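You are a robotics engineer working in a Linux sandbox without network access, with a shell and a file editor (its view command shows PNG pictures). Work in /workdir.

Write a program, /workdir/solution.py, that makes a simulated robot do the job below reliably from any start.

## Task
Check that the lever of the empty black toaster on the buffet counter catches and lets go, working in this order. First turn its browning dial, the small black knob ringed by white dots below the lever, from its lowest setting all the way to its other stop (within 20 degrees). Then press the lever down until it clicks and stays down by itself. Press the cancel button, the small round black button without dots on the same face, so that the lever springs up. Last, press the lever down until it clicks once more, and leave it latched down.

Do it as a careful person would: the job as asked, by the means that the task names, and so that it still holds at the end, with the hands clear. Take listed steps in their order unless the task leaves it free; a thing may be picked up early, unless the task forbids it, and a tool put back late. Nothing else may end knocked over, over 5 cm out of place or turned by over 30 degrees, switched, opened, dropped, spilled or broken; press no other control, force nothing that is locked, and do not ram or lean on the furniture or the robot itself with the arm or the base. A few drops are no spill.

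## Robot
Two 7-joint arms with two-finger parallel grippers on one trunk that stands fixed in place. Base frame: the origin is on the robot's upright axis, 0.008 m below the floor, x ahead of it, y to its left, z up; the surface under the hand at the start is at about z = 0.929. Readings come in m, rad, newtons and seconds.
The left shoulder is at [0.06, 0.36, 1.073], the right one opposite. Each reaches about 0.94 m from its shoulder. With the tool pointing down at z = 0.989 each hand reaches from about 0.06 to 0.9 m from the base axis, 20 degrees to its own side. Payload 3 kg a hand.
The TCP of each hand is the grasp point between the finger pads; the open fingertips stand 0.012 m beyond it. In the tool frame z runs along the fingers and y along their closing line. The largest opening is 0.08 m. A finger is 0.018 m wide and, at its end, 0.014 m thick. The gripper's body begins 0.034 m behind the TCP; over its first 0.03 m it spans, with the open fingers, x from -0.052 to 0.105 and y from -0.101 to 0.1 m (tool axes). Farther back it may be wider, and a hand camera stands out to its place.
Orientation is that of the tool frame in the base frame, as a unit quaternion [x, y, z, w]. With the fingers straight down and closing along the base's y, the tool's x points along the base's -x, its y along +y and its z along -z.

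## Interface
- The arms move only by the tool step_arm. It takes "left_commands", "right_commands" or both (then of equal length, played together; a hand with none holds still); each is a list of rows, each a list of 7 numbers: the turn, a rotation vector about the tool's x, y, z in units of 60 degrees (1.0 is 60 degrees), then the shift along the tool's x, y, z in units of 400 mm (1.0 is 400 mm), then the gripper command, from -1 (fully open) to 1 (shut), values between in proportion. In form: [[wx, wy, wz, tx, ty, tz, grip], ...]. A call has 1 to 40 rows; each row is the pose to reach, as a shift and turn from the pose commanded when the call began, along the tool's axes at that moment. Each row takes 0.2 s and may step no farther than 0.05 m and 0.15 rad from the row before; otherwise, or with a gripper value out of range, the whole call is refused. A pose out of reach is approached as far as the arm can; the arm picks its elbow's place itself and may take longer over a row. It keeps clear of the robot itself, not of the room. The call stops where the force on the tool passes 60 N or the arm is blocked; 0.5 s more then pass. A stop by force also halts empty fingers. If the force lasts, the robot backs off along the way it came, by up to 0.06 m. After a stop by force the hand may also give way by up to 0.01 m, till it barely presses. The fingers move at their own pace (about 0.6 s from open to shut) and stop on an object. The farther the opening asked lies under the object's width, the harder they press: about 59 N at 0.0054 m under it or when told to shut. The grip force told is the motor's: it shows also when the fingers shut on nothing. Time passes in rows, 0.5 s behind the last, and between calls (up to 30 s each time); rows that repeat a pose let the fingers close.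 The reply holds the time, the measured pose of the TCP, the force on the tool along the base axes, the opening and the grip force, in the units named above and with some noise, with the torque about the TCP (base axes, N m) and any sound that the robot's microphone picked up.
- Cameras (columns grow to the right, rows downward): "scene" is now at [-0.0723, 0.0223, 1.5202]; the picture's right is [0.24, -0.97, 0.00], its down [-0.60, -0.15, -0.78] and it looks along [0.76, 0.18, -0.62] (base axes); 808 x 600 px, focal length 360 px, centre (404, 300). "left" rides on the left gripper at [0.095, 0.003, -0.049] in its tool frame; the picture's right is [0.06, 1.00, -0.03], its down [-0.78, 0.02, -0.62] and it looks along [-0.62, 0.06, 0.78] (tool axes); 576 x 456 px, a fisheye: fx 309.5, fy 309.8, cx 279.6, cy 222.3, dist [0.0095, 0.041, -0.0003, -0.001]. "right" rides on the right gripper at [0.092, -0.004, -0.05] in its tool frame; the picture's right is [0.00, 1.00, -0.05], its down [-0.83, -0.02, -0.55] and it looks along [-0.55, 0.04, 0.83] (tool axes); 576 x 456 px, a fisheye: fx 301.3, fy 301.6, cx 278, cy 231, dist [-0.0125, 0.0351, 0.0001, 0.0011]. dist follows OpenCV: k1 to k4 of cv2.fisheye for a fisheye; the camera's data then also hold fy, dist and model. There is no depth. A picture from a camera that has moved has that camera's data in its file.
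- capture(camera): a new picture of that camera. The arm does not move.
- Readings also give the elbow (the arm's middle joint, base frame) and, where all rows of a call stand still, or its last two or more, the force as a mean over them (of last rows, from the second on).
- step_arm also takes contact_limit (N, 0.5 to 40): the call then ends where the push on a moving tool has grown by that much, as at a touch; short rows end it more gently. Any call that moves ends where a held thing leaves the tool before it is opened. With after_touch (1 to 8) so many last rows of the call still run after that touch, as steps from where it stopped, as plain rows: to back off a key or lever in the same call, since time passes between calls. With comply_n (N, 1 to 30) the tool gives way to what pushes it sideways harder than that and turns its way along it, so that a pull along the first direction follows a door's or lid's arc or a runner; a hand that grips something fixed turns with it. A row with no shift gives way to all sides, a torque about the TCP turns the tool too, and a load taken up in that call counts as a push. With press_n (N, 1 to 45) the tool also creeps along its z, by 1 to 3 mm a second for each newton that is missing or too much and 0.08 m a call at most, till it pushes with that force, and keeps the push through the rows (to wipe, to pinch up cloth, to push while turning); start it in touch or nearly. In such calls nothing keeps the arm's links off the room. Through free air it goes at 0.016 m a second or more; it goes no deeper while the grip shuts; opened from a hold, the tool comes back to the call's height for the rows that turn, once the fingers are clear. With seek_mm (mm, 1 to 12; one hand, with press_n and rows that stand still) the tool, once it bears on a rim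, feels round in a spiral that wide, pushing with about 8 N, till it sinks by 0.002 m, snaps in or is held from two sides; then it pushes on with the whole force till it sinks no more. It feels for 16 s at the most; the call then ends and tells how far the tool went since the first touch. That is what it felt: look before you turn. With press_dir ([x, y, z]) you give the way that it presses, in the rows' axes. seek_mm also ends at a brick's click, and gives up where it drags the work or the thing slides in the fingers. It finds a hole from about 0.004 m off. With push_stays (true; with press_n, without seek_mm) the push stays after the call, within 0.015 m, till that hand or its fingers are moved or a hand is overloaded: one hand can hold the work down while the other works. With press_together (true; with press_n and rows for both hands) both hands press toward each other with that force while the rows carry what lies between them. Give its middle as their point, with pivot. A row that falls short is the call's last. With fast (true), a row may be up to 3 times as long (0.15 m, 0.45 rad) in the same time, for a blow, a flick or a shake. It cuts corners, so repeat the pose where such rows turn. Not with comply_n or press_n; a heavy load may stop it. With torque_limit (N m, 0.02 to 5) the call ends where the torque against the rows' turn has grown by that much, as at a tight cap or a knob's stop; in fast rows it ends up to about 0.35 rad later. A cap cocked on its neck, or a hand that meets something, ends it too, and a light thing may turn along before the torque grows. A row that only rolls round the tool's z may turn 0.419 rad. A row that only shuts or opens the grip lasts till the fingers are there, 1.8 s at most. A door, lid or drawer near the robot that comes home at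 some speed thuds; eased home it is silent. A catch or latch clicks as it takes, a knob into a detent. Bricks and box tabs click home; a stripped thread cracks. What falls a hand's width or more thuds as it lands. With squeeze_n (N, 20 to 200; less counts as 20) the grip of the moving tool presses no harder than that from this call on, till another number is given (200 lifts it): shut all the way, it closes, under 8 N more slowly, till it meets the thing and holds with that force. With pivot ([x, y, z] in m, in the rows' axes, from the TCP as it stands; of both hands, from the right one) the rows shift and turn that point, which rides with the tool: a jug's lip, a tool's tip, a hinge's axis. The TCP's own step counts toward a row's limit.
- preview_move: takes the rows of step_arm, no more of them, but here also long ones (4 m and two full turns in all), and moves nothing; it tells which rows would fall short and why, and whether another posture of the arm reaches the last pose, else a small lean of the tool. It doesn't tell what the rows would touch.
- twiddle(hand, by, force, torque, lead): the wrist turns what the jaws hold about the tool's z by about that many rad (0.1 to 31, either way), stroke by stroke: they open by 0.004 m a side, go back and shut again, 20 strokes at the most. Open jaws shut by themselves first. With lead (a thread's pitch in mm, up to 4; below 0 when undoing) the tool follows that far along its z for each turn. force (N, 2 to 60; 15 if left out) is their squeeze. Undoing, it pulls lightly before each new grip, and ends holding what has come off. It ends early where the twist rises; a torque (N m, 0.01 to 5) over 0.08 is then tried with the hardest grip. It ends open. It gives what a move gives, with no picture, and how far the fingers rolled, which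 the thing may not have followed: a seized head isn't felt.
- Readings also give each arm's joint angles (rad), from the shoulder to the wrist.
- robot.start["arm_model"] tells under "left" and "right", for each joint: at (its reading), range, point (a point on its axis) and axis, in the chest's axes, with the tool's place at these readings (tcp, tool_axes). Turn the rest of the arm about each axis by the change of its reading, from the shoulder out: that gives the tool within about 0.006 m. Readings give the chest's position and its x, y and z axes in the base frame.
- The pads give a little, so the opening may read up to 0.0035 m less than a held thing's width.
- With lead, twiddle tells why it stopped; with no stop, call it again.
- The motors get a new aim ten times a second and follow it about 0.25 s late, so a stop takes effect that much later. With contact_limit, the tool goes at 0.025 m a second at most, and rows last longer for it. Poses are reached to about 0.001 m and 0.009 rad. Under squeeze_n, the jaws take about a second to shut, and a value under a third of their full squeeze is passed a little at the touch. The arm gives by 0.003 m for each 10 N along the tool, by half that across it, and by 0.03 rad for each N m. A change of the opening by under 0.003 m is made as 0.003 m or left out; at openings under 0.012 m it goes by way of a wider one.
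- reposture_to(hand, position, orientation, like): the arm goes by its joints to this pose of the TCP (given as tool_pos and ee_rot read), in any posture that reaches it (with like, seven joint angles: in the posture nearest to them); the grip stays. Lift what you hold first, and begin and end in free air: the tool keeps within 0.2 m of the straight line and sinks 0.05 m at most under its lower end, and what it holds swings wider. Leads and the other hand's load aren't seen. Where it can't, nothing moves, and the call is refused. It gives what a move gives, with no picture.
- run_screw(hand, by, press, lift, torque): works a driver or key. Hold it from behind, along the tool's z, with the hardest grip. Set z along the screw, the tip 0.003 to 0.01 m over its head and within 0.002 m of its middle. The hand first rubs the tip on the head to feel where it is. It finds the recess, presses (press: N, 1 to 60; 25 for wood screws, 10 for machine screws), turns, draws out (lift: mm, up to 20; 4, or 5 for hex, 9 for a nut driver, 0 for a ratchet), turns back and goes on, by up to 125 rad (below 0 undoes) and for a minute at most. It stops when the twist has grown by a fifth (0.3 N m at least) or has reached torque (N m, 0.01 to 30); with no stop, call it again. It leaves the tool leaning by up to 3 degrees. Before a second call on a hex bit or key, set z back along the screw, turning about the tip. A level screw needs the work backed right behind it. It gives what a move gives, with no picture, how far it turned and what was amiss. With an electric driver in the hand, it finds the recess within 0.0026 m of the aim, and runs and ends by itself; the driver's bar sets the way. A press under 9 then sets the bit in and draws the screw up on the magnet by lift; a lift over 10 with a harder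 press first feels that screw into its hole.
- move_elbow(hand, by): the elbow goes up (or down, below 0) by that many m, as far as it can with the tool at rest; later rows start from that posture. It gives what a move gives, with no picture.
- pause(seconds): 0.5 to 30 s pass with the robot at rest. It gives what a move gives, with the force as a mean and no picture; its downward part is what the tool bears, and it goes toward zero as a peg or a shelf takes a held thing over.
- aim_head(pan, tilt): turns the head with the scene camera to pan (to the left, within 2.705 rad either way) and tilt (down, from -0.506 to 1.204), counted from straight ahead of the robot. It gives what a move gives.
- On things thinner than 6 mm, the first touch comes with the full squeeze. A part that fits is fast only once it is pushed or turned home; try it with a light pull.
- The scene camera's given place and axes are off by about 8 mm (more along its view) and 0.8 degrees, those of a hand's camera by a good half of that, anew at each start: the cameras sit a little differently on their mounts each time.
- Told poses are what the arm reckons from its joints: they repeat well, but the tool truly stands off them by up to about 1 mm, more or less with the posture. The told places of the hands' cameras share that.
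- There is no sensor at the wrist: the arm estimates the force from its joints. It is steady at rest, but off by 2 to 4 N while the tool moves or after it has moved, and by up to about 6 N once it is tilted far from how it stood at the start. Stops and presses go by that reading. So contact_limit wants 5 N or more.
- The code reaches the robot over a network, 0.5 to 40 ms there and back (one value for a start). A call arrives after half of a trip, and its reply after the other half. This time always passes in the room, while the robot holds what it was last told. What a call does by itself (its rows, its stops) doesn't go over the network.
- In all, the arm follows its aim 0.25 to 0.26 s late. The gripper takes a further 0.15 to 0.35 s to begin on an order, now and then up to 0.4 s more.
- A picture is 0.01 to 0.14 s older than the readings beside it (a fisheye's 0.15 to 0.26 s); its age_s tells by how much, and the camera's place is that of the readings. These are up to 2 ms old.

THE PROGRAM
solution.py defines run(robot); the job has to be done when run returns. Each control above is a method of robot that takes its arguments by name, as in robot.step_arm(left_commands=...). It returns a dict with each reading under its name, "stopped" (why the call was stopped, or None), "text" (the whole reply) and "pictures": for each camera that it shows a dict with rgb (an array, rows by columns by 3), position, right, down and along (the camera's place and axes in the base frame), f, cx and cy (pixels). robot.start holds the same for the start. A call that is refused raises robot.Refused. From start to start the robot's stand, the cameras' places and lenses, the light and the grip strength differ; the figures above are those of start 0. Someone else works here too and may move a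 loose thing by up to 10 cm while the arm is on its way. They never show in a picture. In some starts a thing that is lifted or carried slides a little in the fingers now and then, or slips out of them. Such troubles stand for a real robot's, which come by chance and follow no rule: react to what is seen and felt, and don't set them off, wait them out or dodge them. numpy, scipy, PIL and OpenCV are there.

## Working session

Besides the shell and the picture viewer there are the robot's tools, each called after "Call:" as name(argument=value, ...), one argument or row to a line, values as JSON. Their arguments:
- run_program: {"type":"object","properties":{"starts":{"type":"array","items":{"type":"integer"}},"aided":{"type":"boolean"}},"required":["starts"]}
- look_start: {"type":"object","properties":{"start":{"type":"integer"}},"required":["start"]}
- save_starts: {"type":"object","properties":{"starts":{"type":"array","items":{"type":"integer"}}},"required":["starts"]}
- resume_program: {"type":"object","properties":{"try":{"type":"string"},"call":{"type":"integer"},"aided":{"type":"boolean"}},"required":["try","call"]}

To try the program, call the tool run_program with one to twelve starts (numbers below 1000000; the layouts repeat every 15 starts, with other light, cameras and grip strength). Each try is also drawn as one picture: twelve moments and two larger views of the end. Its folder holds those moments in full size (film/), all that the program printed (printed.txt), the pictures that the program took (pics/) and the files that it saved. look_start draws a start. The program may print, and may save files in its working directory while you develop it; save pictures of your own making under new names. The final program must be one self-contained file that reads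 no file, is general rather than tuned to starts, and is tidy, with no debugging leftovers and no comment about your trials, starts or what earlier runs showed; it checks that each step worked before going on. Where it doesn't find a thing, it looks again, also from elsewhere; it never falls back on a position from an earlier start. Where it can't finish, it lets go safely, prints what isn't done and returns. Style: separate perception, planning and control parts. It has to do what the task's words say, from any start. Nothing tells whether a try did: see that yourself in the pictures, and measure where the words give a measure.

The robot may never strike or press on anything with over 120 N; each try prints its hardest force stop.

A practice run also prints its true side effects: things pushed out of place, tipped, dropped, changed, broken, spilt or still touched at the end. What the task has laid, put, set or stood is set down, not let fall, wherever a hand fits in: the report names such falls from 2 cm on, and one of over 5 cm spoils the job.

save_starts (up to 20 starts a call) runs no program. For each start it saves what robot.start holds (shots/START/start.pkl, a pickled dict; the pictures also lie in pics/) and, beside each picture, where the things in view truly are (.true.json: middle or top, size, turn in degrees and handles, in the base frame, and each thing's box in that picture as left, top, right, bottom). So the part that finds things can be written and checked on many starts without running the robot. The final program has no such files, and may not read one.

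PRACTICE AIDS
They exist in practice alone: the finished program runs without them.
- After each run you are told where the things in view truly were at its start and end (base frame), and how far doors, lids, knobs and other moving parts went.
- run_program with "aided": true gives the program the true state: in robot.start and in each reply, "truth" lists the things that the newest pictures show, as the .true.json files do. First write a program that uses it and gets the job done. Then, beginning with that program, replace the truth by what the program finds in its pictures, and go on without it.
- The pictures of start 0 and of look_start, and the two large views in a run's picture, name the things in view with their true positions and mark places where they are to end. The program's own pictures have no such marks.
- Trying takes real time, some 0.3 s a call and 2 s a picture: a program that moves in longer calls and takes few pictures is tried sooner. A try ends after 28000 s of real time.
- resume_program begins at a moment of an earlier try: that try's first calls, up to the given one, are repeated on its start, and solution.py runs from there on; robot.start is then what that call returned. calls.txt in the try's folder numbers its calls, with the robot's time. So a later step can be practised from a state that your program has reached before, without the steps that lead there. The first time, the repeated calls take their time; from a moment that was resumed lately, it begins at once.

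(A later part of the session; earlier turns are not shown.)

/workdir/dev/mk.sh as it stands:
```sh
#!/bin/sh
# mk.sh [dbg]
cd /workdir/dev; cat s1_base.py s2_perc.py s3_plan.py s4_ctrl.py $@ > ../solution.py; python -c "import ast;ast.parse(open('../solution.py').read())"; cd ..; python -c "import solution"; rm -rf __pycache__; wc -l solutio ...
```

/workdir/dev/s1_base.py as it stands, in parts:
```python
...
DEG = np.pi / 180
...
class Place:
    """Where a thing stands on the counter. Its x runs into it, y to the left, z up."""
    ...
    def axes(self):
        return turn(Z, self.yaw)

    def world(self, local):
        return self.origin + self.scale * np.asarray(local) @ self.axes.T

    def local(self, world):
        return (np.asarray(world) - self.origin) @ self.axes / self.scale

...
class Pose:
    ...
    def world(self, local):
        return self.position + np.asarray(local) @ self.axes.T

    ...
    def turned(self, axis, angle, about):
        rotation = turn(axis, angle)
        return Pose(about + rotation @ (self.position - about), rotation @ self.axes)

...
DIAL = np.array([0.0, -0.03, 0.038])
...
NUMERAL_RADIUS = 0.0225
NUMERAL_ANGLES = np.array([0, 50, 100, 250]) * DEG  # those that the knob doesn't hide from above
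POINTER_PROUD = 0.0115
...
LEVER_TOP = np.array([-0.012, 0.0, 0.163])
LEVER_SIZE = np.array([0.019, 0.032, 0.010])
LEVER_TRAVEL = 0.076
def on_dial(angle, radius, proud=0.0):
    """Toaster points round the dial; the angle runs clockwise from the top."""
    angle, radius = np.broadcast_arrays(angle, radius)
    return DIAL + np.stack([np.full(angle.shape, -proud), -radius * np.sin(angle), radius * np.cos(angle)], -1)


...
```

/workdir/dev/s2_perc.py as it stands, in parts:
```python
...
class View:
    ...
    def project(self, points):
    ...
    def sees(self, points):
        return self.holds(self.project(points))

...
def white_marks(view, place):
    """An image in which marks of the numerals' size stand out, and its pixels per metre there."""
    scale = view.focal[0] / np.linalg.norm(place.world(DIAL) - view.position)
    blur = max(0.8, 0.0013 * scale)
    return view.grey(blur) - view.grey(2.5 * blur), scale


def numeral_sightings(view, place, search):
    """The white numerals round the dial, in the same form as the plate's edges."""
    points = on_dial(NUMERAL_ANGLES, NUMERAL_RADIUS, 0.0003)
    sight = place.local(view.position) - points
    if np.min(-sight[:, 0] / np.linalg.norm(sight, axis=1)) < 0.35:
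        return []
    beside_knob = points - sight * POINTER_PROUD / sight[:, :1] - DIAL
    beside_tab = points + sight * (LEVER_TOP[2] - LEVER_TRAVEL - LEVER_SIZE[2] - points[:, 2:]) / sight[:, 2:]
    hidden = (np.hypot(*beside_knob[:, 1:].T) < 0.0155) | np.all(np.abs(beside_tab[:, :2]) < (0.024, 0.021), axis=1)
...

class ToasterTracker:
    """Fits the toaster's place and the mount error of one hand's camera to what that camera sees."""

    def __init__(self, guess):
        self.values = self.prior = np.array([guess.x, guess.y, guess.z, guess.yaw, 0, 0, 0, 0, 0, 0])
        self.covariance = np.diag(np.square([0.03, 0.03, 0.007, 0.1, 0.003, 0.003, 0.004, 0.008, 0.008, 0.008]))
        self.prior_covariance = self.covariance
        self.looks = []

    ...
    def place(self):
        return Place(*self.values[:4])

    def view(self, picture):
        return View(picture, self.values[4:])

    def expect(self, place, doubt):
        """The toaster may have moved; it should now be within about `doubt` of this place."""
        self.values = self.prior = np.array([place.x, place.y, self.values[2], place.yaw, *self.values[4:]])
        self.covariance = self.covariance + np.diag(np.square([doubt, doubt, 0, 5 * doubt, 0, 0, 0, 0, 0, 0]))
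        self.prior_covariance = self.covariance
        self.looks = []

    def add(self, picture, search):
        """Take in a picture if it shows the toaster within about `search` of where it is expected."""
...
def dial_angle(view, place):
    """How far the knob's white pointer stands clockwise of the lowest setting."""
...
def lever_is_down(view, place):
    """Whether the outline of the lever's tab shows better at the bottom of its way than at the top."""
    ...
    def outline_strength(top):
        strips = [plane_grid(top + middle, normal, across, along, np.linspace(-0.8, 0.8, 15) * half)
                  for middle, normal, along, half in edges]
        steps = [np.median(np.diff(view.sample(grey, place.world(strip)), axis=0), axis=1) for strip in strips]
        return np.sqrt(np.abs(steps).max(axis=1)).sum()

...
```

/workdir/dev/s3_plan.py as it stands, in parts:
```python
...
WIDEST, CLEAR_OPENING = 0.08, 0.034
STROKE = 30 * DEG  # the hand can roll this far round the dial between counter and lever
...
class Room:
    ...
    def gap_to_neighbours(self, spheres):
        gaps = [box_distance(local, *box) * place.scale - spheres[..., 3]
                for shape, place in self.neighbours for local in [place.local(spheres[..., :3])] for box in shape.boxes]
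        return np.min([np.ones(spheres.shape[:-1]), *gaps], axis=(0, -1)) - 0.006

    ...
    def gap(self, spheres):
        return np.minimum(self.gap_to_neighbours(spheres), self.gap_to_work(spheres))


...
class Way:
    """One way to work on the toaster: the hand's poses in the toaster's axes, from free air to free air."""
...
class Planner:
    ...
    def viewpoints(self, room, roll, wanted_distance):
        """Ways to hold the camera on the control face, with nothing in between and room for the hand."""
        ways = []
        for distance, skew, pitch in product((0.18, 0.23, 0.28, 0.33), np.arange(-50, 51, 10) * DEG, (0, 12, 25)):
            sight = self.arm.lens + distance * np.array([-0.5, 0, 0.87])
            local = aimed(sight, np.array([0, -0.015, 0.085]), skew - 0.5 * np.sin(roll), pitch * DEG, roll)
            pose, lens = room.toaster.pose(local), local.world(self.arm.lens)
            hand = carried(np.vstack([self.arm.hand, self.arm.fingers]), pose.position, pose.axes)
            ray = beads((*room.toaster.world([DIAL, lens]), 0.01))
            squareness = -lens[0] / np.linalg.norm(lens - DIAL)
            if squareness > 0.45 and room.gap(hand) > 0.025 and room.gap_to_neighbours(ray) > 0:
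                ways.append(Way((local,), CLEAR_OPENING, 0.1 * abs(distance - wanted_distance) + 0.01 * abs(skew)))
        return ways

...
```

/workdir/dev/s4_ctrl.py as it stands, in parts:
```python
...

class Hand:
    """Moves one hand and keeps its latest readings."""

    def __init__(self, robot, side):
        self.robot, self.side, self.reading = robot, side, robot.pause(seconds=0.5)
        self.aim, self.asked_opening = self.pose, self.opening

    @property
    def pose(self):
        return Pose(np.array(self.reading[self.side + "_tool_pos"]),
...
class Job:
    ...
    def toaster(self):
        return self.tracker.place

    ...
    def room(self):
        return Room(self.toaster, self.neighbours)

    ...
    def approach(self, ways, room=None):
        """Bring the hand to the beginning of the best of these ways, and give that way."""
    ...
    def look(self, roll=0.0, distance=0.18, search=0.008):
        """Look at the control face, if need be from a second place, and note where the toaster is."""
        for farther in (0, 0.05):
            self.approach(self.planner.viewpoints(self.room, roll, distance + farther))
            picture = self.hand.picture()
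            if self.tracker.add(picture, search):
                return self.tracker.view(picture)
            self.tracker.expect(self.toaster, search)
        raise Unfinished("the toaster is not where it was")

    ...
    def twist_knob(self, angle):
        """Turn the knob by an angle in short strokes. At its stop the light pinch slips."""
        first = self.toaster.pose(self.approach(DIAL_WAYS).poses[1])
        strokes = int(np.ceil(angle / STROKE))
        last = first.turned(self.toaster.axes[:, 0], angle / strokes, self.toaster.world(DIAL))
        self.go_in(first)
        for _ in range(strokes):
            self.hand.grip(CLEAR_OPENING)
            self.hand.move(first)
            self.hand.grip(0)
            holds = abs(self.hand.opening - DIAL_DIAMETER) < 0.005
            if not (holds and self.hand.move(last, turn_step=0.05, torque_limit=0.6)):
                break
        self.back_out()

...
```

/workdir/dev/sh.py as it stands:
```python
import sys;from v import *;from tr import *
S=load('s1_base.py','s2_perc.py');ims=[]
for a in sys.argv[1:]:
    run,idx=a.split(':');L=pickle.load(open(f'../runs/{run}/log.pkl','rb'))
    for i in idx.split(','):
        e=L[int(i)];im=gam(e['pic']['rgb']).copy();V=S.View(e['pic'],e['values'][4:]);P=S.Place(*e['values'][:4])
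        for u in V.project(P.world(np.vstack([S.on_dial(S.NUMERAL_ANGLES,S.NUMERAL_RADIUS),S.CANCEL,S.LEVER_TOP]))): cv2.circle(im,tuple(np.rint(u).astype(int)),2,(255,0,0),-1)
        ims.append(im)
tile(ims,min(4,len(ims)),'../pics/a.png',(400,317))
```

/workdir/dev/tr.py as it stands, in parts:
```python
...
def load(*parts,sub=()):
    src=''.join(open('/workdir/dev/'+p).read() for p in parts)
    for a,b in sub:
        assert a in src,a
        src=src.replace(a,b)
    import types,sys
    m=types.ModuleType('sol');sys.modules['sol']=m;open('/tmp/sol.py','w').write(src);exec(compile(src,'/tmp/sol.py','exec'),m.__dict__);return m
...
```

Call:
run_program(
  starts=[0,5,10,11,13,14],
  aided=true,
)

```text
start 0: the program ran to its end; ended at 271 s after 153 calls; force stops 0; side effects: none; picture: runs/012_start0/film.png
truly, at the start (base frame, m): toaster browning dial middle [0.813, 0.307, 0.966], turned to 0.0 degrees (shut 0.0, open 250.0); toaster lever middle [0.903, 0.376, 1.055], slid to -0.0 (shut 0.0, open 0.076); microwave door middle [0.74, 0.016, 1.082], turned to 0.0 degrees (shut 0.0, open 100.0); microwave time dial middle [0.722, -0.235, 1.088], turned to 0.0 degrees (shut 0.0, open 330.0); wrapped napkin refill middle [0.886, -0.131, 1.275], turned -88.0 degrees; napkin dispenser middle [0.886, -0.131, 1.304], turned -88.0 degrees; breakfast plate middle [0.878, 0.11, 1.251], turned -118.0 degrees; breakfast plate middle [0.878, 0.108, 1.245], turned -124.0 degrees; breakfast plate middle [0.877, 0.109, 1.238], turned -122.0 degrees; breakfast plate middle [0.877, 0.109, 1.231], turned -119.0 degrees; microwave stop button middle [0.731, -0.212, 0.979], slid to -0.0 (shut 0.0, open 0.002); microwave start button middle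 [0.732, -0.256, 0.979], slid to -0.0 (shut 0.0, open 0.002)
truly, at the end (base frame, m): toaster browning dial middle [0.773, 0.354, 0.966], turned to 250.0 degrees (shut 0.0, open 250.0); toaster lever middle [0.874, 0.405, 0.979], slid to 0.0754 (shut 0.0, open 0.076); toaster cancel button middle [0.765, 0.414, 0.966], slid to -0.0 (shut 0.0, open 0.002); microwave door middle [0.74, 0.016, 1.082], turned to 0.0 degrees (shut 0.0, open 100.0); toaster middle [0.905, 0.41, 1.023], turned -79.0 degrees; tea caddy middle [0.789, 0.613, 0.991], turned -78.0 degrees; wire tea rack middle [0.788, 0.613, 1.051], turned -78.0 degrees; breakfast plate middle [0.877, 0.109, 1.231], turned -119.0 degrees; breakfast plate middle [0.877, 0.109, 1.238], turned -122.0 degrees; breakfast plate middle [0.878, 0.108, 1.245], turned -124.0 degrees; breakfast plate middle [0.878, 0.11, 1.251], turned -118.0 degrees; stirrer drawer middle [0.732, 0.48, 0.765], slid to 0.0 (shut 0.0, open 0.38)
truly, parts that move: toaster browning dial turns from 0 (shut) to 250 (open) degrees: 0 at the start, 0 to 250 on the way, 250 at the end; toaster lever slides from 0 (shut) to 76 (open) mm: -0 at the start, -0 to 75.4 on the way, 75.4 at the end; microwave door turns from 0 (shut) to 100 (open) degrees: 0 at the start, 0 to 0 on the way, 0 at the end; microwave time dial turns from 0 (shut) to 330 (open) degrees: 0 at the start, 0 to 0 on the way, 0 at the end; microwave stop button slides from 0 (shut) to 2 (open) mm: -0 at the start, -0 to -0 on the way, -0 at the end; microwave start button slides from 0 (shut) to 2 (open) mm: -0 at the start, -0 to -0 on the way, -0 at the end; toaster cancel button slides from 0 (shut) to 2 (open) mm: -0 at the start, -0 to 0.7 on the way, -0 at the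 end; stirrer drawer slides from 0 (shut) to 380 (open) mm: 0 at the start, 0 to 0 on the way, 0 at the end
Done: the dial is at its stop and the lever latched, let go and latched again.

start 5: the program ran to its end; ended at 213 s after 144 calls; force stops 0; side effects: toaster lever was not taken as far as it goes; picture: runs/012_start5/film.png
truly, at the start (base frame, m): toaster browning dial middle [0.728, 0.171, 0.966], turned to 0.0 degrees (shut 0.0, open 250.0); toaster lever middle [0.793, 0.264, 1.054], slid to -0.0 (shut 0.0, open 0.076); microwave door middle [0.616, -0.083, 1.081], turned to 0.0 degrees (shut 0.0, open 100.0); dispenser napkin middle [0.759, -0.236, 1.317], its own corners [[0.704, -0.162, 1.317], [0.702, -0.301, 1.318], [0.81, -0.308, 1.318], [0.812, -0.17, 1.319]], 100% lying open; napkin dispenser middle [0.759, -0.233, 1.307], turned -90.0 degrees; dispenser napkin middle [0.763, -0.236, 1.316], its own corners [[0.708, -0.162, 1.316], [0.706, -0.301, 1.316], [0.814, -0.308, 1.318], [0.816, -0.17, 1.316]], 100% lying open; wrapped napkin refill middle [0.759, -0.233, 1.277], turned -90.0 degrees; microwave time dial middle [0.593, -0.333, 1.087], turned to 0.0 degrees (shut 0.0, open 330.0); tea sachet middle [0.652, 0.451, 0.943], turned -66.0 degrees
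truly, at the end (base frame, m): toaster browning dial middle [0.728, 0.171, 0.966], turned to 0.0 degrees (shut 0.0, open 250.0); toaster lever middle [0.793, 0.264, 1.054], slid to -0.0 (shut 0.0, open 0.076); toaster cancel button middle [0.693, 0.219, 0.966], slid to -0.0 (shut 0.0, open 0.002); microwave door middle [0.616, -0.083, 1.081], turned to 0.0 degrees (shut 0.0, open 100.0); toaster middle [0.817, 0.283, 1.023], turned -50.0 degrees; tea caddy middle [0.675, 0.499, 0.988], turned -65.0 degrees; breakfast plate middle [0.839, 0.016, 1.23], turned -142.0 degrees; wire tea rack middle [0.674, 0.499, 1.044], turned -65.0 degrees; microwave turntable middle [0.797, -0.09, 0.976], turned to 0.0 degrees (shut 0.0, open 90.0); breakfast plate middle [0.838, 0.015, 1.237], turned -145.0 degrees; breakfast plate middle [0.839, 0.015, 1.244], turned -147.0 degrees; stirrer drawer middle [0.62, 0.381, 0.764], slid to 0.0 (shut 0.0, open 0.38); breakfast plate middle [0.839, 0.016, 1.25], turned -141.0 degrees; tea sachet middle [0.726, 0.485, 0.943], turned -66.0 degrees
truly, parts that move: toaster browning dial turns from 0 (shut) to 250 (open) degrees: 0 at the start, 0 to 0 on the way, 0 at the end; toaster lever slides from 0 (shut) to 76 (open) mm: -0 at the start, -0 to -0 on the way, -0 at the end; microwave door turns from 0 (shut) to 100 (open) degrees: 0 at the start, 0 to 0 on the way, 0 at the end; microwave time dial turns from 0 (shut) to 330 (open) degrees: 0 at the start, 0 to 0 on the way, 0 at the end; microwave turntable turns from 0 (shut) to 90 (open) degrees: 0 at the start, 0 to 0 on the way, 0 at the end; toaster cancel button slides from 0 (shut) to 2 (open) mm: -0 at the start, -0 to -0 on the way, -0 at the end; stirrer drawer slides from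 0 (shut) to 380 (open) mm: 0 at the start, 0 to 0 on the way, 0 at the end; microwave stop button slides from 0 (shut) to 2 (open) mm: -0 at the start, -0 to -0 on the way, -0 at the end
Interrupted: the toaster is not where it was.
Interrupted: the toaster is not where it was.
Interrupted: the toaster is not where it was.
Interrupted: the toaster is not where it was.
Not done: turn the dial to its stop; latch the lever; release it with the cancel button; leave the toaster in its place; latch the lever again; withdraw the hand.

start 10: the program ran to its end; ended at 215 s after 142 calls; force stops 0; side effects: toaster lever was not taken as far as it goes; picture: runs/012_start10/film.png
truly, at the start (base frame, m): toaster browning dial middle [0.676, -0.016, 0.967], turned to 0.0 degrees (shut 0.0, open 250.0); toaster lever middle [0.752, 0.069, 1.055], slid to -0.0 (shut 0.0, open 0.076); toaster cancel button middle [0.647, 0.036, 0.967], slid to -0.0 (shut 0.0, open 0.002); microwave door middle [0.612, -0.295, 1.082], turned to 0.0 degrees (shut 0.0, open 100.0); breakfast plate middle [0.752, -0.191, 1.252], turned -74.0 degrees; breakfast plate middle [0.753, -0.192, 1.245], turned -80.0 degrees; breakfast plate middle [0.753, -0.192, 1.238], turned -78.0 degrees; breakfast plate middle [0.753, -0.192, 1.232], turned -75.0 degrees; wrapped napkin refill middle [0.767, -0.433, 1.278], turned -85.0 degrees; dispenser napkin middle [0.767, -0.436, 1.318], its own corners [[0.706, -0.367, 1.318], [0.715, -0.505, 1.319], [0.823, -0.504, 1.319], [0.814, -0.365, 1.32]], 100% lying open; napkin dispenser middle [0.767, -0.433, 1.308], turned -85.0 degrees; dispenser napkin middle [0.771, -0.435, 1.317], its own corners [[0.71, -0.366, 1.317],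 [0.719, -0.505, 1.317], [0.827, -0.503, 1.319], [0.818, -0.365, 1.317]], 100% lying open; microwave time dial middle [0.609, -0.546, 1.088], turned to 0.0 degrees (shut 0.0, open 330.0); microwave stop button middle [0.616, -0.523, 0.979], slid to -0.0 (shut 0.0, open 0.002); microwave turntable middle [0.793, -0.287, 0.977], turned to 0.0 degrees (shut 0.0, open 90.0); tea caddy middle [0.679, 0.278, 0.988], turned -49.0 degrees
truly, at the end (base frame, m): toaster browning dial middle [0.676, -0.016, 0.967], turned to 0.0 degrees (shut 0.0, open 250.0); toaster lever middle [0.752, 0.069, 1.055], slid to -0.0 (shut 0.0, open 0.076); toaster cancel button middle [0.647, 0.036, 0.967], slid to -0.0 (shut 0.0, open 0.002); toaster middle [0.778, 0.086, 1.024], turned -57.0 degrees; microwave door middle [0.612, -0.295, 1.082], turned to 0.0 degrees (shut 0.0, open 100.0); tea sachet middle [0.67, 0.225, 0.943], turned -50.0 degrees; breakfast plate middle [0.753, -0.192, 1.232], turned -75.0 degrees; tea sachet middle [0.626, 0.276, 0.943], turned -50.0 degrees; breakfast plate middle [0.753, -0.192, 1.238], turned -78.0 degrees; breakfast plate middle [0.753, -0.192, 1.245], turned -80.0 degrees; breakfast plate middle [0.752, -0.191, 1.252], turned -74.0 degrees; tea caddy middle [0.679, 0.278, 0.988], turned -49.0 degrees; stirrer drawer middle [0.578, 0.168, 0.766], slid to 0.0 (shut 0.0, open 0.38); wire tea rack middle [0.679, 0.278, 1.041], turned -49.0 degrees; microwave turntable middle [0.793, -0.287, 0.977], turned to 0.0 degrees (shut 0.0, open 90.0); tea sachet middle [0.733, 0.28, 0.943], turned -50.0 degrees
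truly, parts that move: toaster browning dial turns from 0 (shut) to 250 (open) degrees: 0 at the start, 0 to 0 on the way, 0 at the end; toaster lever slides from 0 (shut) to 76 (open) mm: -0 at the start, -0 to -0 on the way, -0 at the end; toaster cancel button slides from 0 (shut) to 2 (open) mm: -0 at the start, -0 to -0 on the way, -0 at the end; microwave door turns from 0 (shut) to 100 (open) degrees: 0 at the start, 0 to 0 on the way, 0 at the end; microwave time dial turns from 0 (shut) to 330 (open) degrees: 0 at the start, 0 to 0 on the way, 0 at the end; microwave stop button slides from 0 (shut) to 2 (open) mm: -0 at the start, -0 to -0 on the way, -0 at the end; microwave turntable turns from 0 (shut) to 90 (open) degrees: 0 at the start, 0 to 0 on the way, 0 at the end; stirrer drawer slides from 0 (shut) to 380 (open) mm: 0 at the start, 0 to 0 on the way, 0 at the end
Interrupted: the toaster is not where it was.
Interrupted: the toaster is not where it was.
Interrupted: the toaster is not where it was.
Interrupted: the toaster is not where it was.
Not done: turn the dial to its stop; latch the lever; release it with the cancel button; leave the toaster in its place; latch the lever again; withdraw the hand.

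start 11: the program ran to its end; ended at 242 s after 154 calls; force stops 0; side effects: none; picture: runs/012_start11/film.png
truly, at the start (base frame, m): toaster browning dial middle [0.657, -0.063, 0.963], turned to 0.0 degrees (shut 0.0, open 250.0); toaster lever middle [0.756, -0.008, 1.051], slid to -0.0 (shut 0.0, open 0.076); breakfast plate middle [0.72, -0.265, 1.247], turned -115.0 degrees; breakfast plate middle [0.72, -0.267, 1.241], turned -121.0 degrees; breakfast plate middle [0.72, -0.266, 1.234], turned -119.0 degrees; breakfast plate middle [0.72, -0.266, 1.228], turned -116.0 degrees; microwave door middle [0.555, -0.349, 1.078], turned to 0.0 degrees (shut 0.0, open 100.0); wrapped napkin refill middle [0.685, -0.51, 1.269], turned -94.0 degrees; napkin dispenser middle [0.685, -0.51, 1.296], turned -94.0 degrees; dispenser napkin middle [0.684, -0.513, 1.305], its own corners [[0.636, -0.435, 1.305], [0.622, -0.573, 1.305], [0.729, -0.589, 1.306], [0.743, -0.452, 1.306]], 100% lying open; dispenser napkin middle [0.688, -0.513, 1.304], its own corners [[0.64, -0.435, 1.304], [0.626, -0.574, 1.304], [0.733, -0.59, 1.305], [0.747, -0.452, 1.304]], 100% lying open; wrapped napkin bundle middle [0.685, -0.51, 1.395], turned -94.0 degrees; microwave turntable middle [0.734, -0.371, 0.973], turned to 0.0 degrees (shut 0.0, open 90.0); microwave time dial middle [0.51, -0.596, 1.084], turned to -0.0 degrees (shut 0.0, open 330.0); microwave stop button middle [0.521, -0.574, 0.975], slid to -0.0 (shut 0.0, open 0.002); microwave start button middle [0.518, -0.618, 0.975], slid to -0.0 (shut 0.0, open 0.002)
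truly, at the end (base frame, m): toaster browning dial middle [0.619, -0.031, 0.963], turned to 250.0 degrees (shut 0.0, open 250.0); toaster lever middle [0.724, 0.011, 0.976], slid to 0.0754 (shut 0.0, open 0.076); toaster cancel button middle [0.615, 0.029, 0.963], slid to -0.0 (shut 0.0, open 0.002); microwave door middle [0.555, -0.349, 1.078], turned to 0.0 degrees (shut 0.0, open 100.0); tea sachet middle [0.648, 0.159, 0.94], turned -58.0 degrees; toaster middle [0.755, 0.015, 1.02], turned -83.0 degrees; tea sachet middle [0.612, 0.215, 0.94], turned -57.0 degrees; breakfast plate middle [0.72, -0.266, 1.228], turned -116.0 degrees; breakfast plate middle [0.72, -0.266, 1.234], turned -119.0 degrees; tea caddy middle [0.664, 0.209, 0.985], turned -57.0 degrees; breakfast plate middle [0.72, -0.267, 1.241], turned -121.0 degrees; breakfast plate middle [0.72, -0.265, 1.247], turned -115.0 degrees; wire tea rack middle [0.663, 0.209, 1.042], turned -57.0 degrees; tea sachet middle [0.716, 0.203, 0.94], turned -58.0 degrees
truly, parts that move: toaster browning dial turns from 0 (shut) to 250 (open) degrees: 0 at the start, 0 to 250 on the way, 250 at the end; toaster lever slides from 0 (shut) to 76 (open) mm: -0 at the start, -0 to 75.4 on the way, 75.4 at the end; microwave door turns from 0 (shut) to 100 (open) degrees: 0 at the start, 0 to 0 on the way, 0 at the end; microwave turntable turns from 0 (shut) to 90 (open) degrees: 0 at the start, 0 to 0 on the way, 0 at the end; microwave time dial turns from 0 (shut) to 330 (open) degrees: -0 at the start, -0 to -0 on the way, -0 at the end; microwave stop button slides from 0 (shut) to 2 (open) mm: -0 at the start, -0 to -0 on the way, -0 at the end; microwave start button slides from 0 (shut) to 2 (open)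 mm: -0 at the start, -0 to -0 on the way, -0 at the end; toaster cancel button slides from 0 (shut) to 2 (open) mm: -0 at the start, -0 to 0.9 on the way, -0 at the end
Done: the dial is at its stop and the lever latched, let go and latched again.

start 13: the program ran to its end; ended at 322 s after 179 calls; force stops 0; side effects: none; picture: runs/012_start13/film.png
truly, at the start (base frame, m): toaster browning dial middle [0.66, 0.141, 0.954], turned to 0.0 degrees (shut 0.0, open 250.0); toaster lever middle [0.755, 0.08, 1.042], slid to -0.0 (shut 0.0, open 0.076); butter bin middle [0.77, 0.57, 1.161], turned 4.0 degrees; jam portion middle [0.563, 0.484, 0.942], turned 4.0 degrees; breakfast plate middle [0.762, -0.217, 1.239], turned -100.0 degrees; breakfast plate middle [0.763, -0.218, 1.232], turned -106.0 degrees; jam bin middle [0.586, 0.556, 0.985], turned 4.0 degrees; wire bin rack middle [0.71, 0.565, 1.011], turned -86.0 degrees; breakfast plate middle [0.762, -0.218, 1.226], turned -104.0 degrees; breakfast plate middle [0.762, -0.218, 1.219], turned -101.0 degrees; jam portion middle [0.619, 0.489, 0.942], turned 6.0 degrees; tea caddy middle [0.688, 0.311, 0.976], turned -85.0 degrees; jam portion middle [0.56, 0.531, 0.942], turned 3.0 degrees; tea sachet middle [0.644, 0.342, 0.93], turned -86.0 degrees; wire tea rack middle [0.688, 0.311, 1.026], turned -85.0 degrees; jam portion middle [0.615, 0.535, 0.942], turned 3.0 degrees
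truly, at the end (base frame, m): toaster browning dial middle [0.623, 0.109, 0.954], turned to 250.0 degrees (shut 0.0, open 250.0); toaster lever middle [0.728, 0.065, 0.967], slid to 0.0754 (shut 0.0, open 0.076); toaster cancel button middle [0.663, 0.154, 0.954], slid to -0.0 (shut 0.0, open 0.002); tea sachet middle [0.649, 0.273, 0.93], turned -85.0 degrees; tea caddy middle [0.688, 0.311, 0.976], turned -85.0 degrees; wire tea rack middle [0.688, 0.311, 1.026], turned -85.0 degrees; tea sachet middle [0.644, 0.342, 0.93], turned -86.0 degrees; tea sachet middle [0.733, 0.28, 0.93], turned -85.0 degrees; tea sachet middle [0.728, 0.349, 0.93], turned -86.0 degrees; toaster middle [0.753, 0.046, 1.011], turned -128.0 degrees; jam bin middle [0.586, 0.556, 0.985], turned 4.0 degrees; jam portion middle [0.615, 0.535, 0.942], turned 3.0 degrees; microwave time dial middle [0.61, -0.574, 1.075], turned to -0.0 degrees (shut 0.0, open 330.0); wire bin rack middle [0.71, 0.565, 1.011], turned -86.0 degrees; stirrer drawer middle [0.591, 0.14, 0.753], slid to 0.0 (shut 0.0, open 0.38); jam portion middle [0.613, 0.582, 0.942], turned 3.0 degrees
truly, parts that move: toaster browning dial turns from 0 (shut) to 250 (open) degrees: 0 at the start, 0 to 250 on the way, 250 at the end; toaster lever slides from 0 (shut) to 76 (open) mm: -0 at the start, -0 to 76 on the way, 75.4 at the end; microwave door turns from 0 (shut) to 100 (open) degrees: 0 at the start, 0 to 0 on the way, 0 at the end; microwave time dial turns from 0 (shut) to 330 (open) degrees: -0 at the start, -0 to -0 on the way, -0 at the end; stirrer drawer slides from 0 (shut) to 380 (open) mm: 0 at the start, 0 to 0 on the way, 0 at the end; toaster cancel button slides from 0 (shut) to 2 (open) mm: -0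 at the start, -0 to 0.5 on the way, -0 at the end; microwave turntable turns from 0 (shut) to 90 (open) degrees: 0 at the start, 0 to 0 on the way, 0 at the end
Done: the dial is at its stop and the lever latched, let go and latched again.

start 14: the program ran to its end; ended at 293 s after 178 calls; force stops 0; side effects: none; picture: runs/012_start14/film.png
truly, at the start (base frame, m): toaster browning dial middle [0.636, 0.119, 0.959], turned to 0.0 degrees (shut 0.0, open 250.0); toaster lever middle [0.739, 0.071, 1.048], slid to -0.0 (shut 0.0, open 0.076); microwave door middle [0.61, -0.323, 1.075], turned to 0.0 degrees (shut 0.0, open 100.0); butter bin middle [0.75, 0.573, 1.19], turned 5.0 degrees; breakfast plate middle [0.832, -0.202, 1.244], turned -107.0 degrees; breakfast plate middle [0.832, -0.203, 1.238], turned -113.0 degrees; breakfast plate middle [0.832, -0.203, 1.231], turned -111.0 degrees; breakfast plate middle [0.832, -0.202, 1.224], turned -108.0 degrees; wire bin rack middle [0.684, 0.566, 1.027], turned -85.0 degrees; tea caddy middle [0.619, 0.284, 0.983], turned -80.0 degrees; wire tea rack middle [0.618, 0.284, 1.033], turned -80.0 degrees; toaster middle [0.762, 0.051, 1.016], turned -130.0 degrees; jam bin middle [0.547, 0.553, 0.995], turned 5.0 degrees; jam portion middle [0.527, 0.473, 0.949], turned 5.0 degrees; jam portion middle [0.582, 0.479, 0.949], turned 7.0 degrees; tea sachet middle [0.573, 0.31, 0.936], turned -81.0 degrees
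truly, at the end (base frame, m): toaster browning dial middle [0.609, 0.072, 0.959], turned to 250.0 degrees (shut 0.0, open 250.0); toaster lever middle [0.722, 0.061, 0.972], slid to 0.0754 (shut 0.0, open 0.076); toaster cancel button middle [0.635, 0.127, 0.959], slid to -0.0 (shut 0.0, open 0.002); tea caddy middle [0.619, 0.284, 0.983], turned -80.0 degrees; wire tea rack middle [0.618, 0.284, 1.033], turned -80.0 degrees; toaster middle [0.751, 0.049, 1.016], turned -111.0 degrees; microwave time dial middle [0.609, -0.574, 1.081], turned to 0.0 degrees (shut 0.0, open 330.0); stirrer drawer middle [0.574, 0.139, 0.758], slid to 0.0 (shut 0.0, open 0.38)
truly, parts that move: toaster browning dial turns from 0 (shut) to 250 (open) degrees: 0 at the start, 0 to 250 on the way, 250 at the end; toaster lever slides from 0 (shut) to 76 (open) mm: -0 at the start, -0 to 75.4 on the way, 75.4 at the end; microwave door turns from 0 (shut) to 100 (open) degrees: 0 at the start, 0 to 0 on the way, 0 at the end; microwave time dial turns from 0 (shut) to 330 (open) degrees: 0 at the start, 0 to 0 on the way, 0 at the end; toaster cancel button slides from 0 (shut) to 2 (open) mm: -0 at the start, -0 to 0.4 on the way, -0 at the end; stirrer drawer slides from 0 (shut) to 380 (open) mm: 0 at the start, 0 to 0 on the way, 0 at the end; microwave turntable turns from 0 (shut) to 90 (open) degrees: 0 at the start, 0 to 0 on the way, 0 at the end
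Done: the dial is at its stop and the lever latched, let go and latched again.
```

```bash
cd /workdir/dev; python rep.py 012
```

```text
0 D-2/0.0 (-12,20)0.00 ^ (0,0)0.71 D230/228.2 (0,0)0.70 D257/250.0 ^ v v pop ^ (0,0)0.69 ^ v | F12 sc0.10 [1.3 1.  0.5 0.4]
5 LOST4 LOST5 LOST10 LOST11 LOST16 LOST17 LOST22 LOST23 | F7 sc0.15 [2.2 7.8 4.  0.6]
10 LOST4 LOST5 LOST10 LOST11 LOST16 LOST17 LOST22 LOST23 | F6 sc0.14 [1.8 6.8 7.2 0.4]
11 D0/0.0 (-8,30)0.00 ^ (0,0)0.69 D229/227.9 (0,0)0.70 D250/250.0 ^ v v pop ^ (0,0)0.72 ^ v | F12 sc0.10 [1.  0.8 0.9 0.5]
13 D2/0.0 (38,10)0.00 ^ (0,0)1.68 D230/227.8 (0,0)1.69 D256/249.9 ^ v v pop ^ (-28,0)1.70 ^ (0,0)0.51 ^ v | F13 sc0.10 [1.2 0.6 0.6 0.4]
14 D2/0.0 (32,10)0.00 ^ (0,0)1.49 D228/227.7 (0,0)1.49 D250/250.0 ^ v v pop ^ (-20,0)1.47 ^ (0,0)0.63 ^ v | F13 sc0.10 [1.7 0.5 0.1 0.4]
```

```bash
cd /workdir/dev; python sh.py 012_start5:4,5 012_start10:4,5; grep -h "limit': 40" ../runs/012_start*/o.txt | sed -e 's/q \[[^]]*\]//' -e 's/  */ /g'; grep -h pop ../runs/012_start*/o.txt | sed -e 's/q \[[^]]*\]//' -e 's/  */ /g'
```

```text
 step 224.1 {'contact_limit': 40} [ 753.4 377.3 1028.1] F [-0.3 -2.9 10.5] M [-0.12 0.17 0.54] 0.0 
 step 262.8 {'contact_limit': 40} [ 753.9 377.5 1028.2] F [ 0. -4. 10.9] M [-0.09 0.24 0.41] 0.0 
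 step 204.4 {'contact_limit': 40} [ 603.6 -3. 1023.4] F [ 0.2 -0.1 11.1] M [-0.26 0.3 -0.11] 0.0 
 step 235.1 {'contact_limit': 40} [ 603.1 -2.5 1023.5] F [ 0.2 0.1 10.4] M [-0.22 0.3 -0.24] 0.0 
 step 252.4 {'contact_limit': 40} [ 576.9 14.4 1014.2] F [2.6 1.9 8.2] M [ 0.09 0.44 -0.24] 0.0 
 step 312.4 {'contact_limit': 40} [ 626.4 139. 1019.3] F [ 1.3 2.2 12.7] M [0.09 0.26 0.02] 0.0 
 step 221.4 {'contact_limit': 40} [ 574.4 11.8 1020.2] F [-0.4 1.9 10.9] M [ 0.12 0.38 -0.02] 0.0 
 step 281.4 {'contact_limit': 40} [ 602.9 104.3 1025.2] F [-5. 3.7 11.9] M [0. 0.34 0.04] 0.0 
 step 237.6 [758.3 364.5 965.5] F [ 1.4 -3.4 0.8] M [0.02 0.13 0.59] 0.08 pop, click
 step 217.4 [599.6 25.6 960.8] F [-2. -0.3 3.9] M [-0.27 0.25 -0.21] 0.0 pop, click
 step 265.9 [582.5 44.8 953.1] F [-0.2 -0.4 0.4] M [-0.06 0.03 -0.11] 0.0 pop
 step 236.0 [579.7 40.6 958.4] F [-4.3 -1. 2.5] M [0.04 0.22 0.18] 0.0 pop
```

View /workdir/pics/a.png

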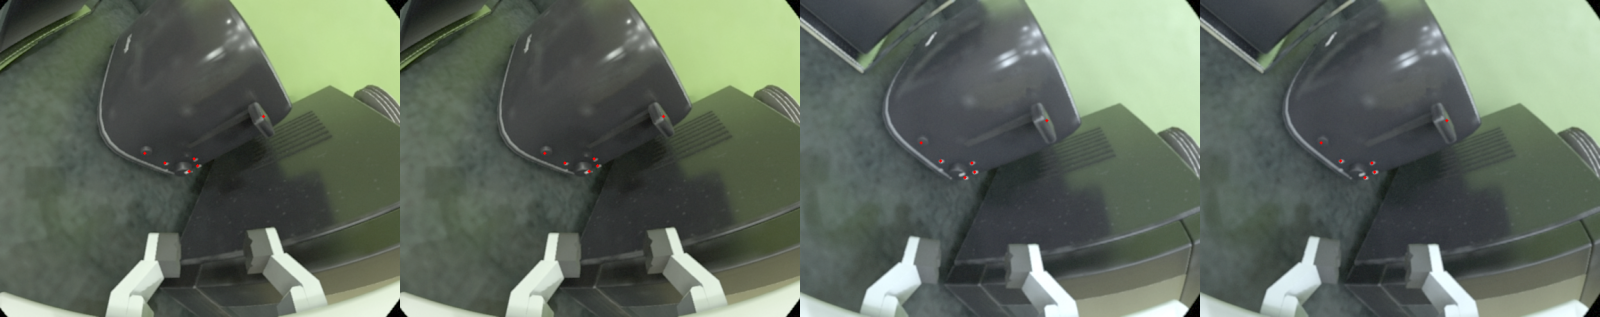

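```bash
cd /workdir/runs; grep -il click 00*/*.txt; grep -i -B3 -A2 click 005*/*.txt | cut -c1-200 | head -40; cat 012_start0/calls.txt | tail -n 14 | cut -c1-200
```

```text
005_start7/printed.txt
007_start7/o.txt
005_start7/printed.txt-cn [-59.7   1.6  -4. ] F [-0.5  0.8 -2.3] None [0.3, 0.0754, -0.0] [0.65, -0.021, 0.955] {}
005_start7/printed.txt-cn [-60.    1.7  -3.7] F [-0.6  1.5 -5. ] None [0.3, 0.0754, -0.0] [0.65, -0.021, 0.955] {}
005_start7/printed.txt-cn [-60.2   1.9  -3.5] F [-0.6  1.6 -5.5] None [0.3, 0.0754, 0.0002] [0.65, -0.021, 0.955] {}
005_start7/printed.txt:cn [-60.4   1.9  -2.9] F [-0.2  0.9 -6.7] None [0.3, -0.0, 0.0007] [0.65, -0.021, 0.955] {'heard': 'pop, click'}
005_start7/printed.txt-cn [-59.7   1.7  -2.6] F [-0.6  0.7 -8. ] None [0.3, -0.0, 0.0011] [0.65, -0.021, 0.955] {}
005_start7/printed.txt-cn [-59.9   1.4  -2.1] F [-0.4  0.7 -9. ] None [0.3, -0.0, 0.0016] [0.65, -0.021, 0.955] {}
140 251.1 s reposture_to
141 252.1 s pause
142 252.2 s capture
143 253.9 s reposture_to
144 256.8 s step_arm
145 258.6 s step_arm
146 262.8 s step_arm
147 263.7 s step_arm
148 265.1 s step_arm
149 266.6 s reposture_to
150 267.9 s step_arm
151 269.0 s pause
152 269.0 s capture
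153 271.1 s reposture_to
```

```bash
cd /workdir/dev; python - <<'E'
s=open('s2_perc.py').read()
a=s.index('def numeral_sightings');b=s.index('class ToasterTracker')
s=s[:a]+'''def numerals_in_sight(lens):
    """The numerals that show from a point in the toaster's axes, and which of them the lever can't hide."""
    points = on_dial(NUMERAL_ANGLES, NUMERAL_RADIUS, 0.0003)
    sight = lens - points
    beside_knob = points - sight * POINTER_PROUD / sight[:, :1] - DIAL
    shown = (np.hypot(*beside_knob[:, 1:].T) > 0.0155) & (-sight[:, 0] > 0.35 * np.linalg.norm(sight, axis=1))
    rays = points[:, None] + np.linspace(0, 1, 100)[:, None] * sight[:, None]
    lowered_tab = LEVER_TOP - (LEVER_TRAVEL + LEVER_SIZE[2] / 2) * Z
    sure = ~np.all(np.abs(rays - lowered_tab) < LEVER_SIZE / 2 + 0.003, axis=2).any(axis=1)
    return points[shown], sure[shown]


def numeral_sightings(view, place, search):
    """The white numerals round the dial, in the same form as the plate's edges."""
    points, sure = numerals_in_sight(place.local(view.position))
    if sure.sum() < 2 or not view.sees(place.world(points)).all():
        return []
    marks, scale = white_marks(view, place)
    reach = int(search * scale) + 2
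    tried = view.project(place.world(points)) + np.array(list(product(range(-reach, reach + 1), repeat=2)))[:, None]
    strength = map_coordinates(cv2.dilate(marks, np.ones((3, 3))) + marks, tried.T[::-1], order=1).T / 2
    best = np.sqrt(np.maximum(strength, 0)).sum(axis=1).argmax()
    seen = strength[best] > max(5, 0.35 * np.median(strength[best]))
    if seen.sum() < 3 or not seen[sure].all():
        return []
    ticks = np.linspace(-1, 1, 21) * max(2.0, 0.003 * scale)
    window = np.array(list(product(ticks, repeat=2)))
    found = []
    for point, pixel in zip(points[seen], tried[best, seen]):
        for _ in range(3):
            values = map_coordinates(marks, (pixel + window).T[::-1], order=1)
            weights = np.maximum(values - 0.5 * values.max(), 1e-9)
            pixel = pixel + weights @ window / weights.sum()
        found += [(point, pixel, direction / (0.15 + 0.00015 * scale)) for direction in np.eye(2)]
    return found


'''+s[b:]
open('s2_perc.py','w').write(s)

s=open('s3_plan.py').read()
s=s.replace('''            if squareness > 0.45 and room.gap(hand) > 0.025 and room.gap_to_neighbours(ray) > 0:
                ways.append(Way((local,), CLEAR_OPENING, 0.1 * abs(distance - wanted_distance) + 0.01 * abs(skew)))
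''','''            _, sure = numerals_in_sight(lens)
            if squareness > 0.45 and len(sure) >= 3 and room.gap(hand) > 0.025 and room.gap_to_neighbours(ray) > 0:
                cost = 0.1 * abs(distance - wanted_distance) + 0.01 * (abs(skew) + 1 - squareness) + 0.002 * (4 - sure.sum())
                ways.append(Way((local,), CLEAR_OPENING, cost))
''')
open('s3_plan.py','w').write(s)
s=open('s4_ctrl.py').read()
s=s.replace('''        for farther in (0, 0.05):
            self.approach(self.planner.viewpoints(self.room, roll, distance + farther))
            picture = self.hand.picture()
            if self.tracker.add(picture, search):
                return self.tracker.view(picture)
            self.tracker.expect(self.toaster, search)
''','''        ways = self.planner.viewpoints(self.room, roll, distance)
        for _ in range(2):
            tried = self.approach(ways).poses[0].position
            picture = self.hand.picture()
            if self.tracker.add(picture, search):
                return self.tracker.view(picture)
            self.tracker.expect(self.toaster, search)
            ways = [way for way in ways if np.linalg.norm(way.poses[0].position - tried) > 0.04]
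''')
s=s.replace('''        strokes = int(np.ceil(angle / STROKE))
        last = first.turned(self.toaster.axes[:, 0], angle / strokes, self.toaster.world(DIAL))
''','''        strokes = int(np.ceil(angle / (STROKE - WRIST_PLAY)))
        last = first.turned(self.toaster.axes[:, 0], angle / strokes + WRIST_PLAY, self.toaster.world(DIAL))
''')
s=s.replace('''class Hand:
''','''WRIST_PLAY = 2.5 * DEG  # by this much the knob falls short of each stroke


class Hand:
''')
open('s4_ctrl.py','w').write(s)
E
cat > c5.py <<'E'
"replay logged looks through the current tracker; lever / dial margins"
import sys;from v import *;from tr import *
np.set_printoptions(precision=1,suppress=True,linewidth=160)
S=load('s1_base.py','s2_perc.py',sub=[("LEVER_TRAVEL * Z) > outline_strength(LEVER_TOP)","LEVER_TRAVEL * Z) / outline_strength(LEVER_TOP)")])
for d in sorted(sum((glob.glob(f'../runs/{r}_start*') for r in sys.argv[1:]),[])):
    L=pickle.load(open(d+'/log.pkl','rb'));tk=S.ToasterTracker(S.Place(*L[0]['values'][:2],.923,L[0]['values'][3]));bad=[];up=[];dn=[];da=[];E=[]
    for i,e in enumerate(L):
        if i and e['fresh']: tk.expect(S.Place(*e['values'][:4]+(.002,-.002,0,.02)),.004)
        if not tk.add(e['pic'],.012): bad.append(i);continue
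        if i>=6 and e['t'] is not None and tk.place.local(e['pic']['position'])[2]<.34:
            V=tk.view(e['pic']);(dn if e['truth']['toaster lever']['now']>.03 else up).append(S.lever_is_down(V,tk.place));da.append(S.dial_angle(V,tk.place)*57.3-e['truth']['toaster browning dial']['now']);E.append((tk.values[:4]-e['t'])*(1e3,1e3,1e3,57.3))
    print(d[8:],bad,'up<%.2f dn>%.2f'%(max(up or [0]),min(dn or [9])),'dial %d..%d'%(min(da),max(da)),np.mean(E,0))
E
python c5.py 011 012; ./mk.sh dbg.py
```

```text
011_start0 [] up<0.18 dn>9.00 dial -2..1 [-0.8 -1.2  0.5 -0. ]
011_start13 [17] up<0.96 dn>2.09 dial -3..4 [-0.6 -0.  -0.8  0.2]
011_start7 [] up<0.98 dn>1.95 dial -3..3 [ 0.2 -0.1 -2.1  0. ]
012_start0 [] up<0.21 dn>3.40 dial -2..8 [-0.5 -0.4  0.5 -0.2]
012_start10 [5] up<0.32 dn>9.00 dial 0..3 [-1.2  0.1 -1.2  0.3]
012_start11 [] up<0.19 dn>2.86 dial 0..3 [-0.8 -0.7 -0.8 -0.1]
012_start13 [] up<0.28 dn>2.08 dial -2..4 [-0.8  0.3 -0.5 -0. ]
012_start14 [] up<0.37 dn>2.73 dial -1..3 [-1.2  0.2 -0.   0.1]
012_start5 [4, 5, 10, 11, 16, 17, 22, 23] up<0.23 dn>9.00 dial 0..1 [-0.4 -1.6 -1.4 -0.4]
1144 solution.py/tmp/sol.py:403: RuntimeWarning: divide by zero encountered in scalar divide
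  return outline_strength(LEVER_TOP - LEVER_TRAVEL * Z) / outline_strength(LEVER_TOP)
```

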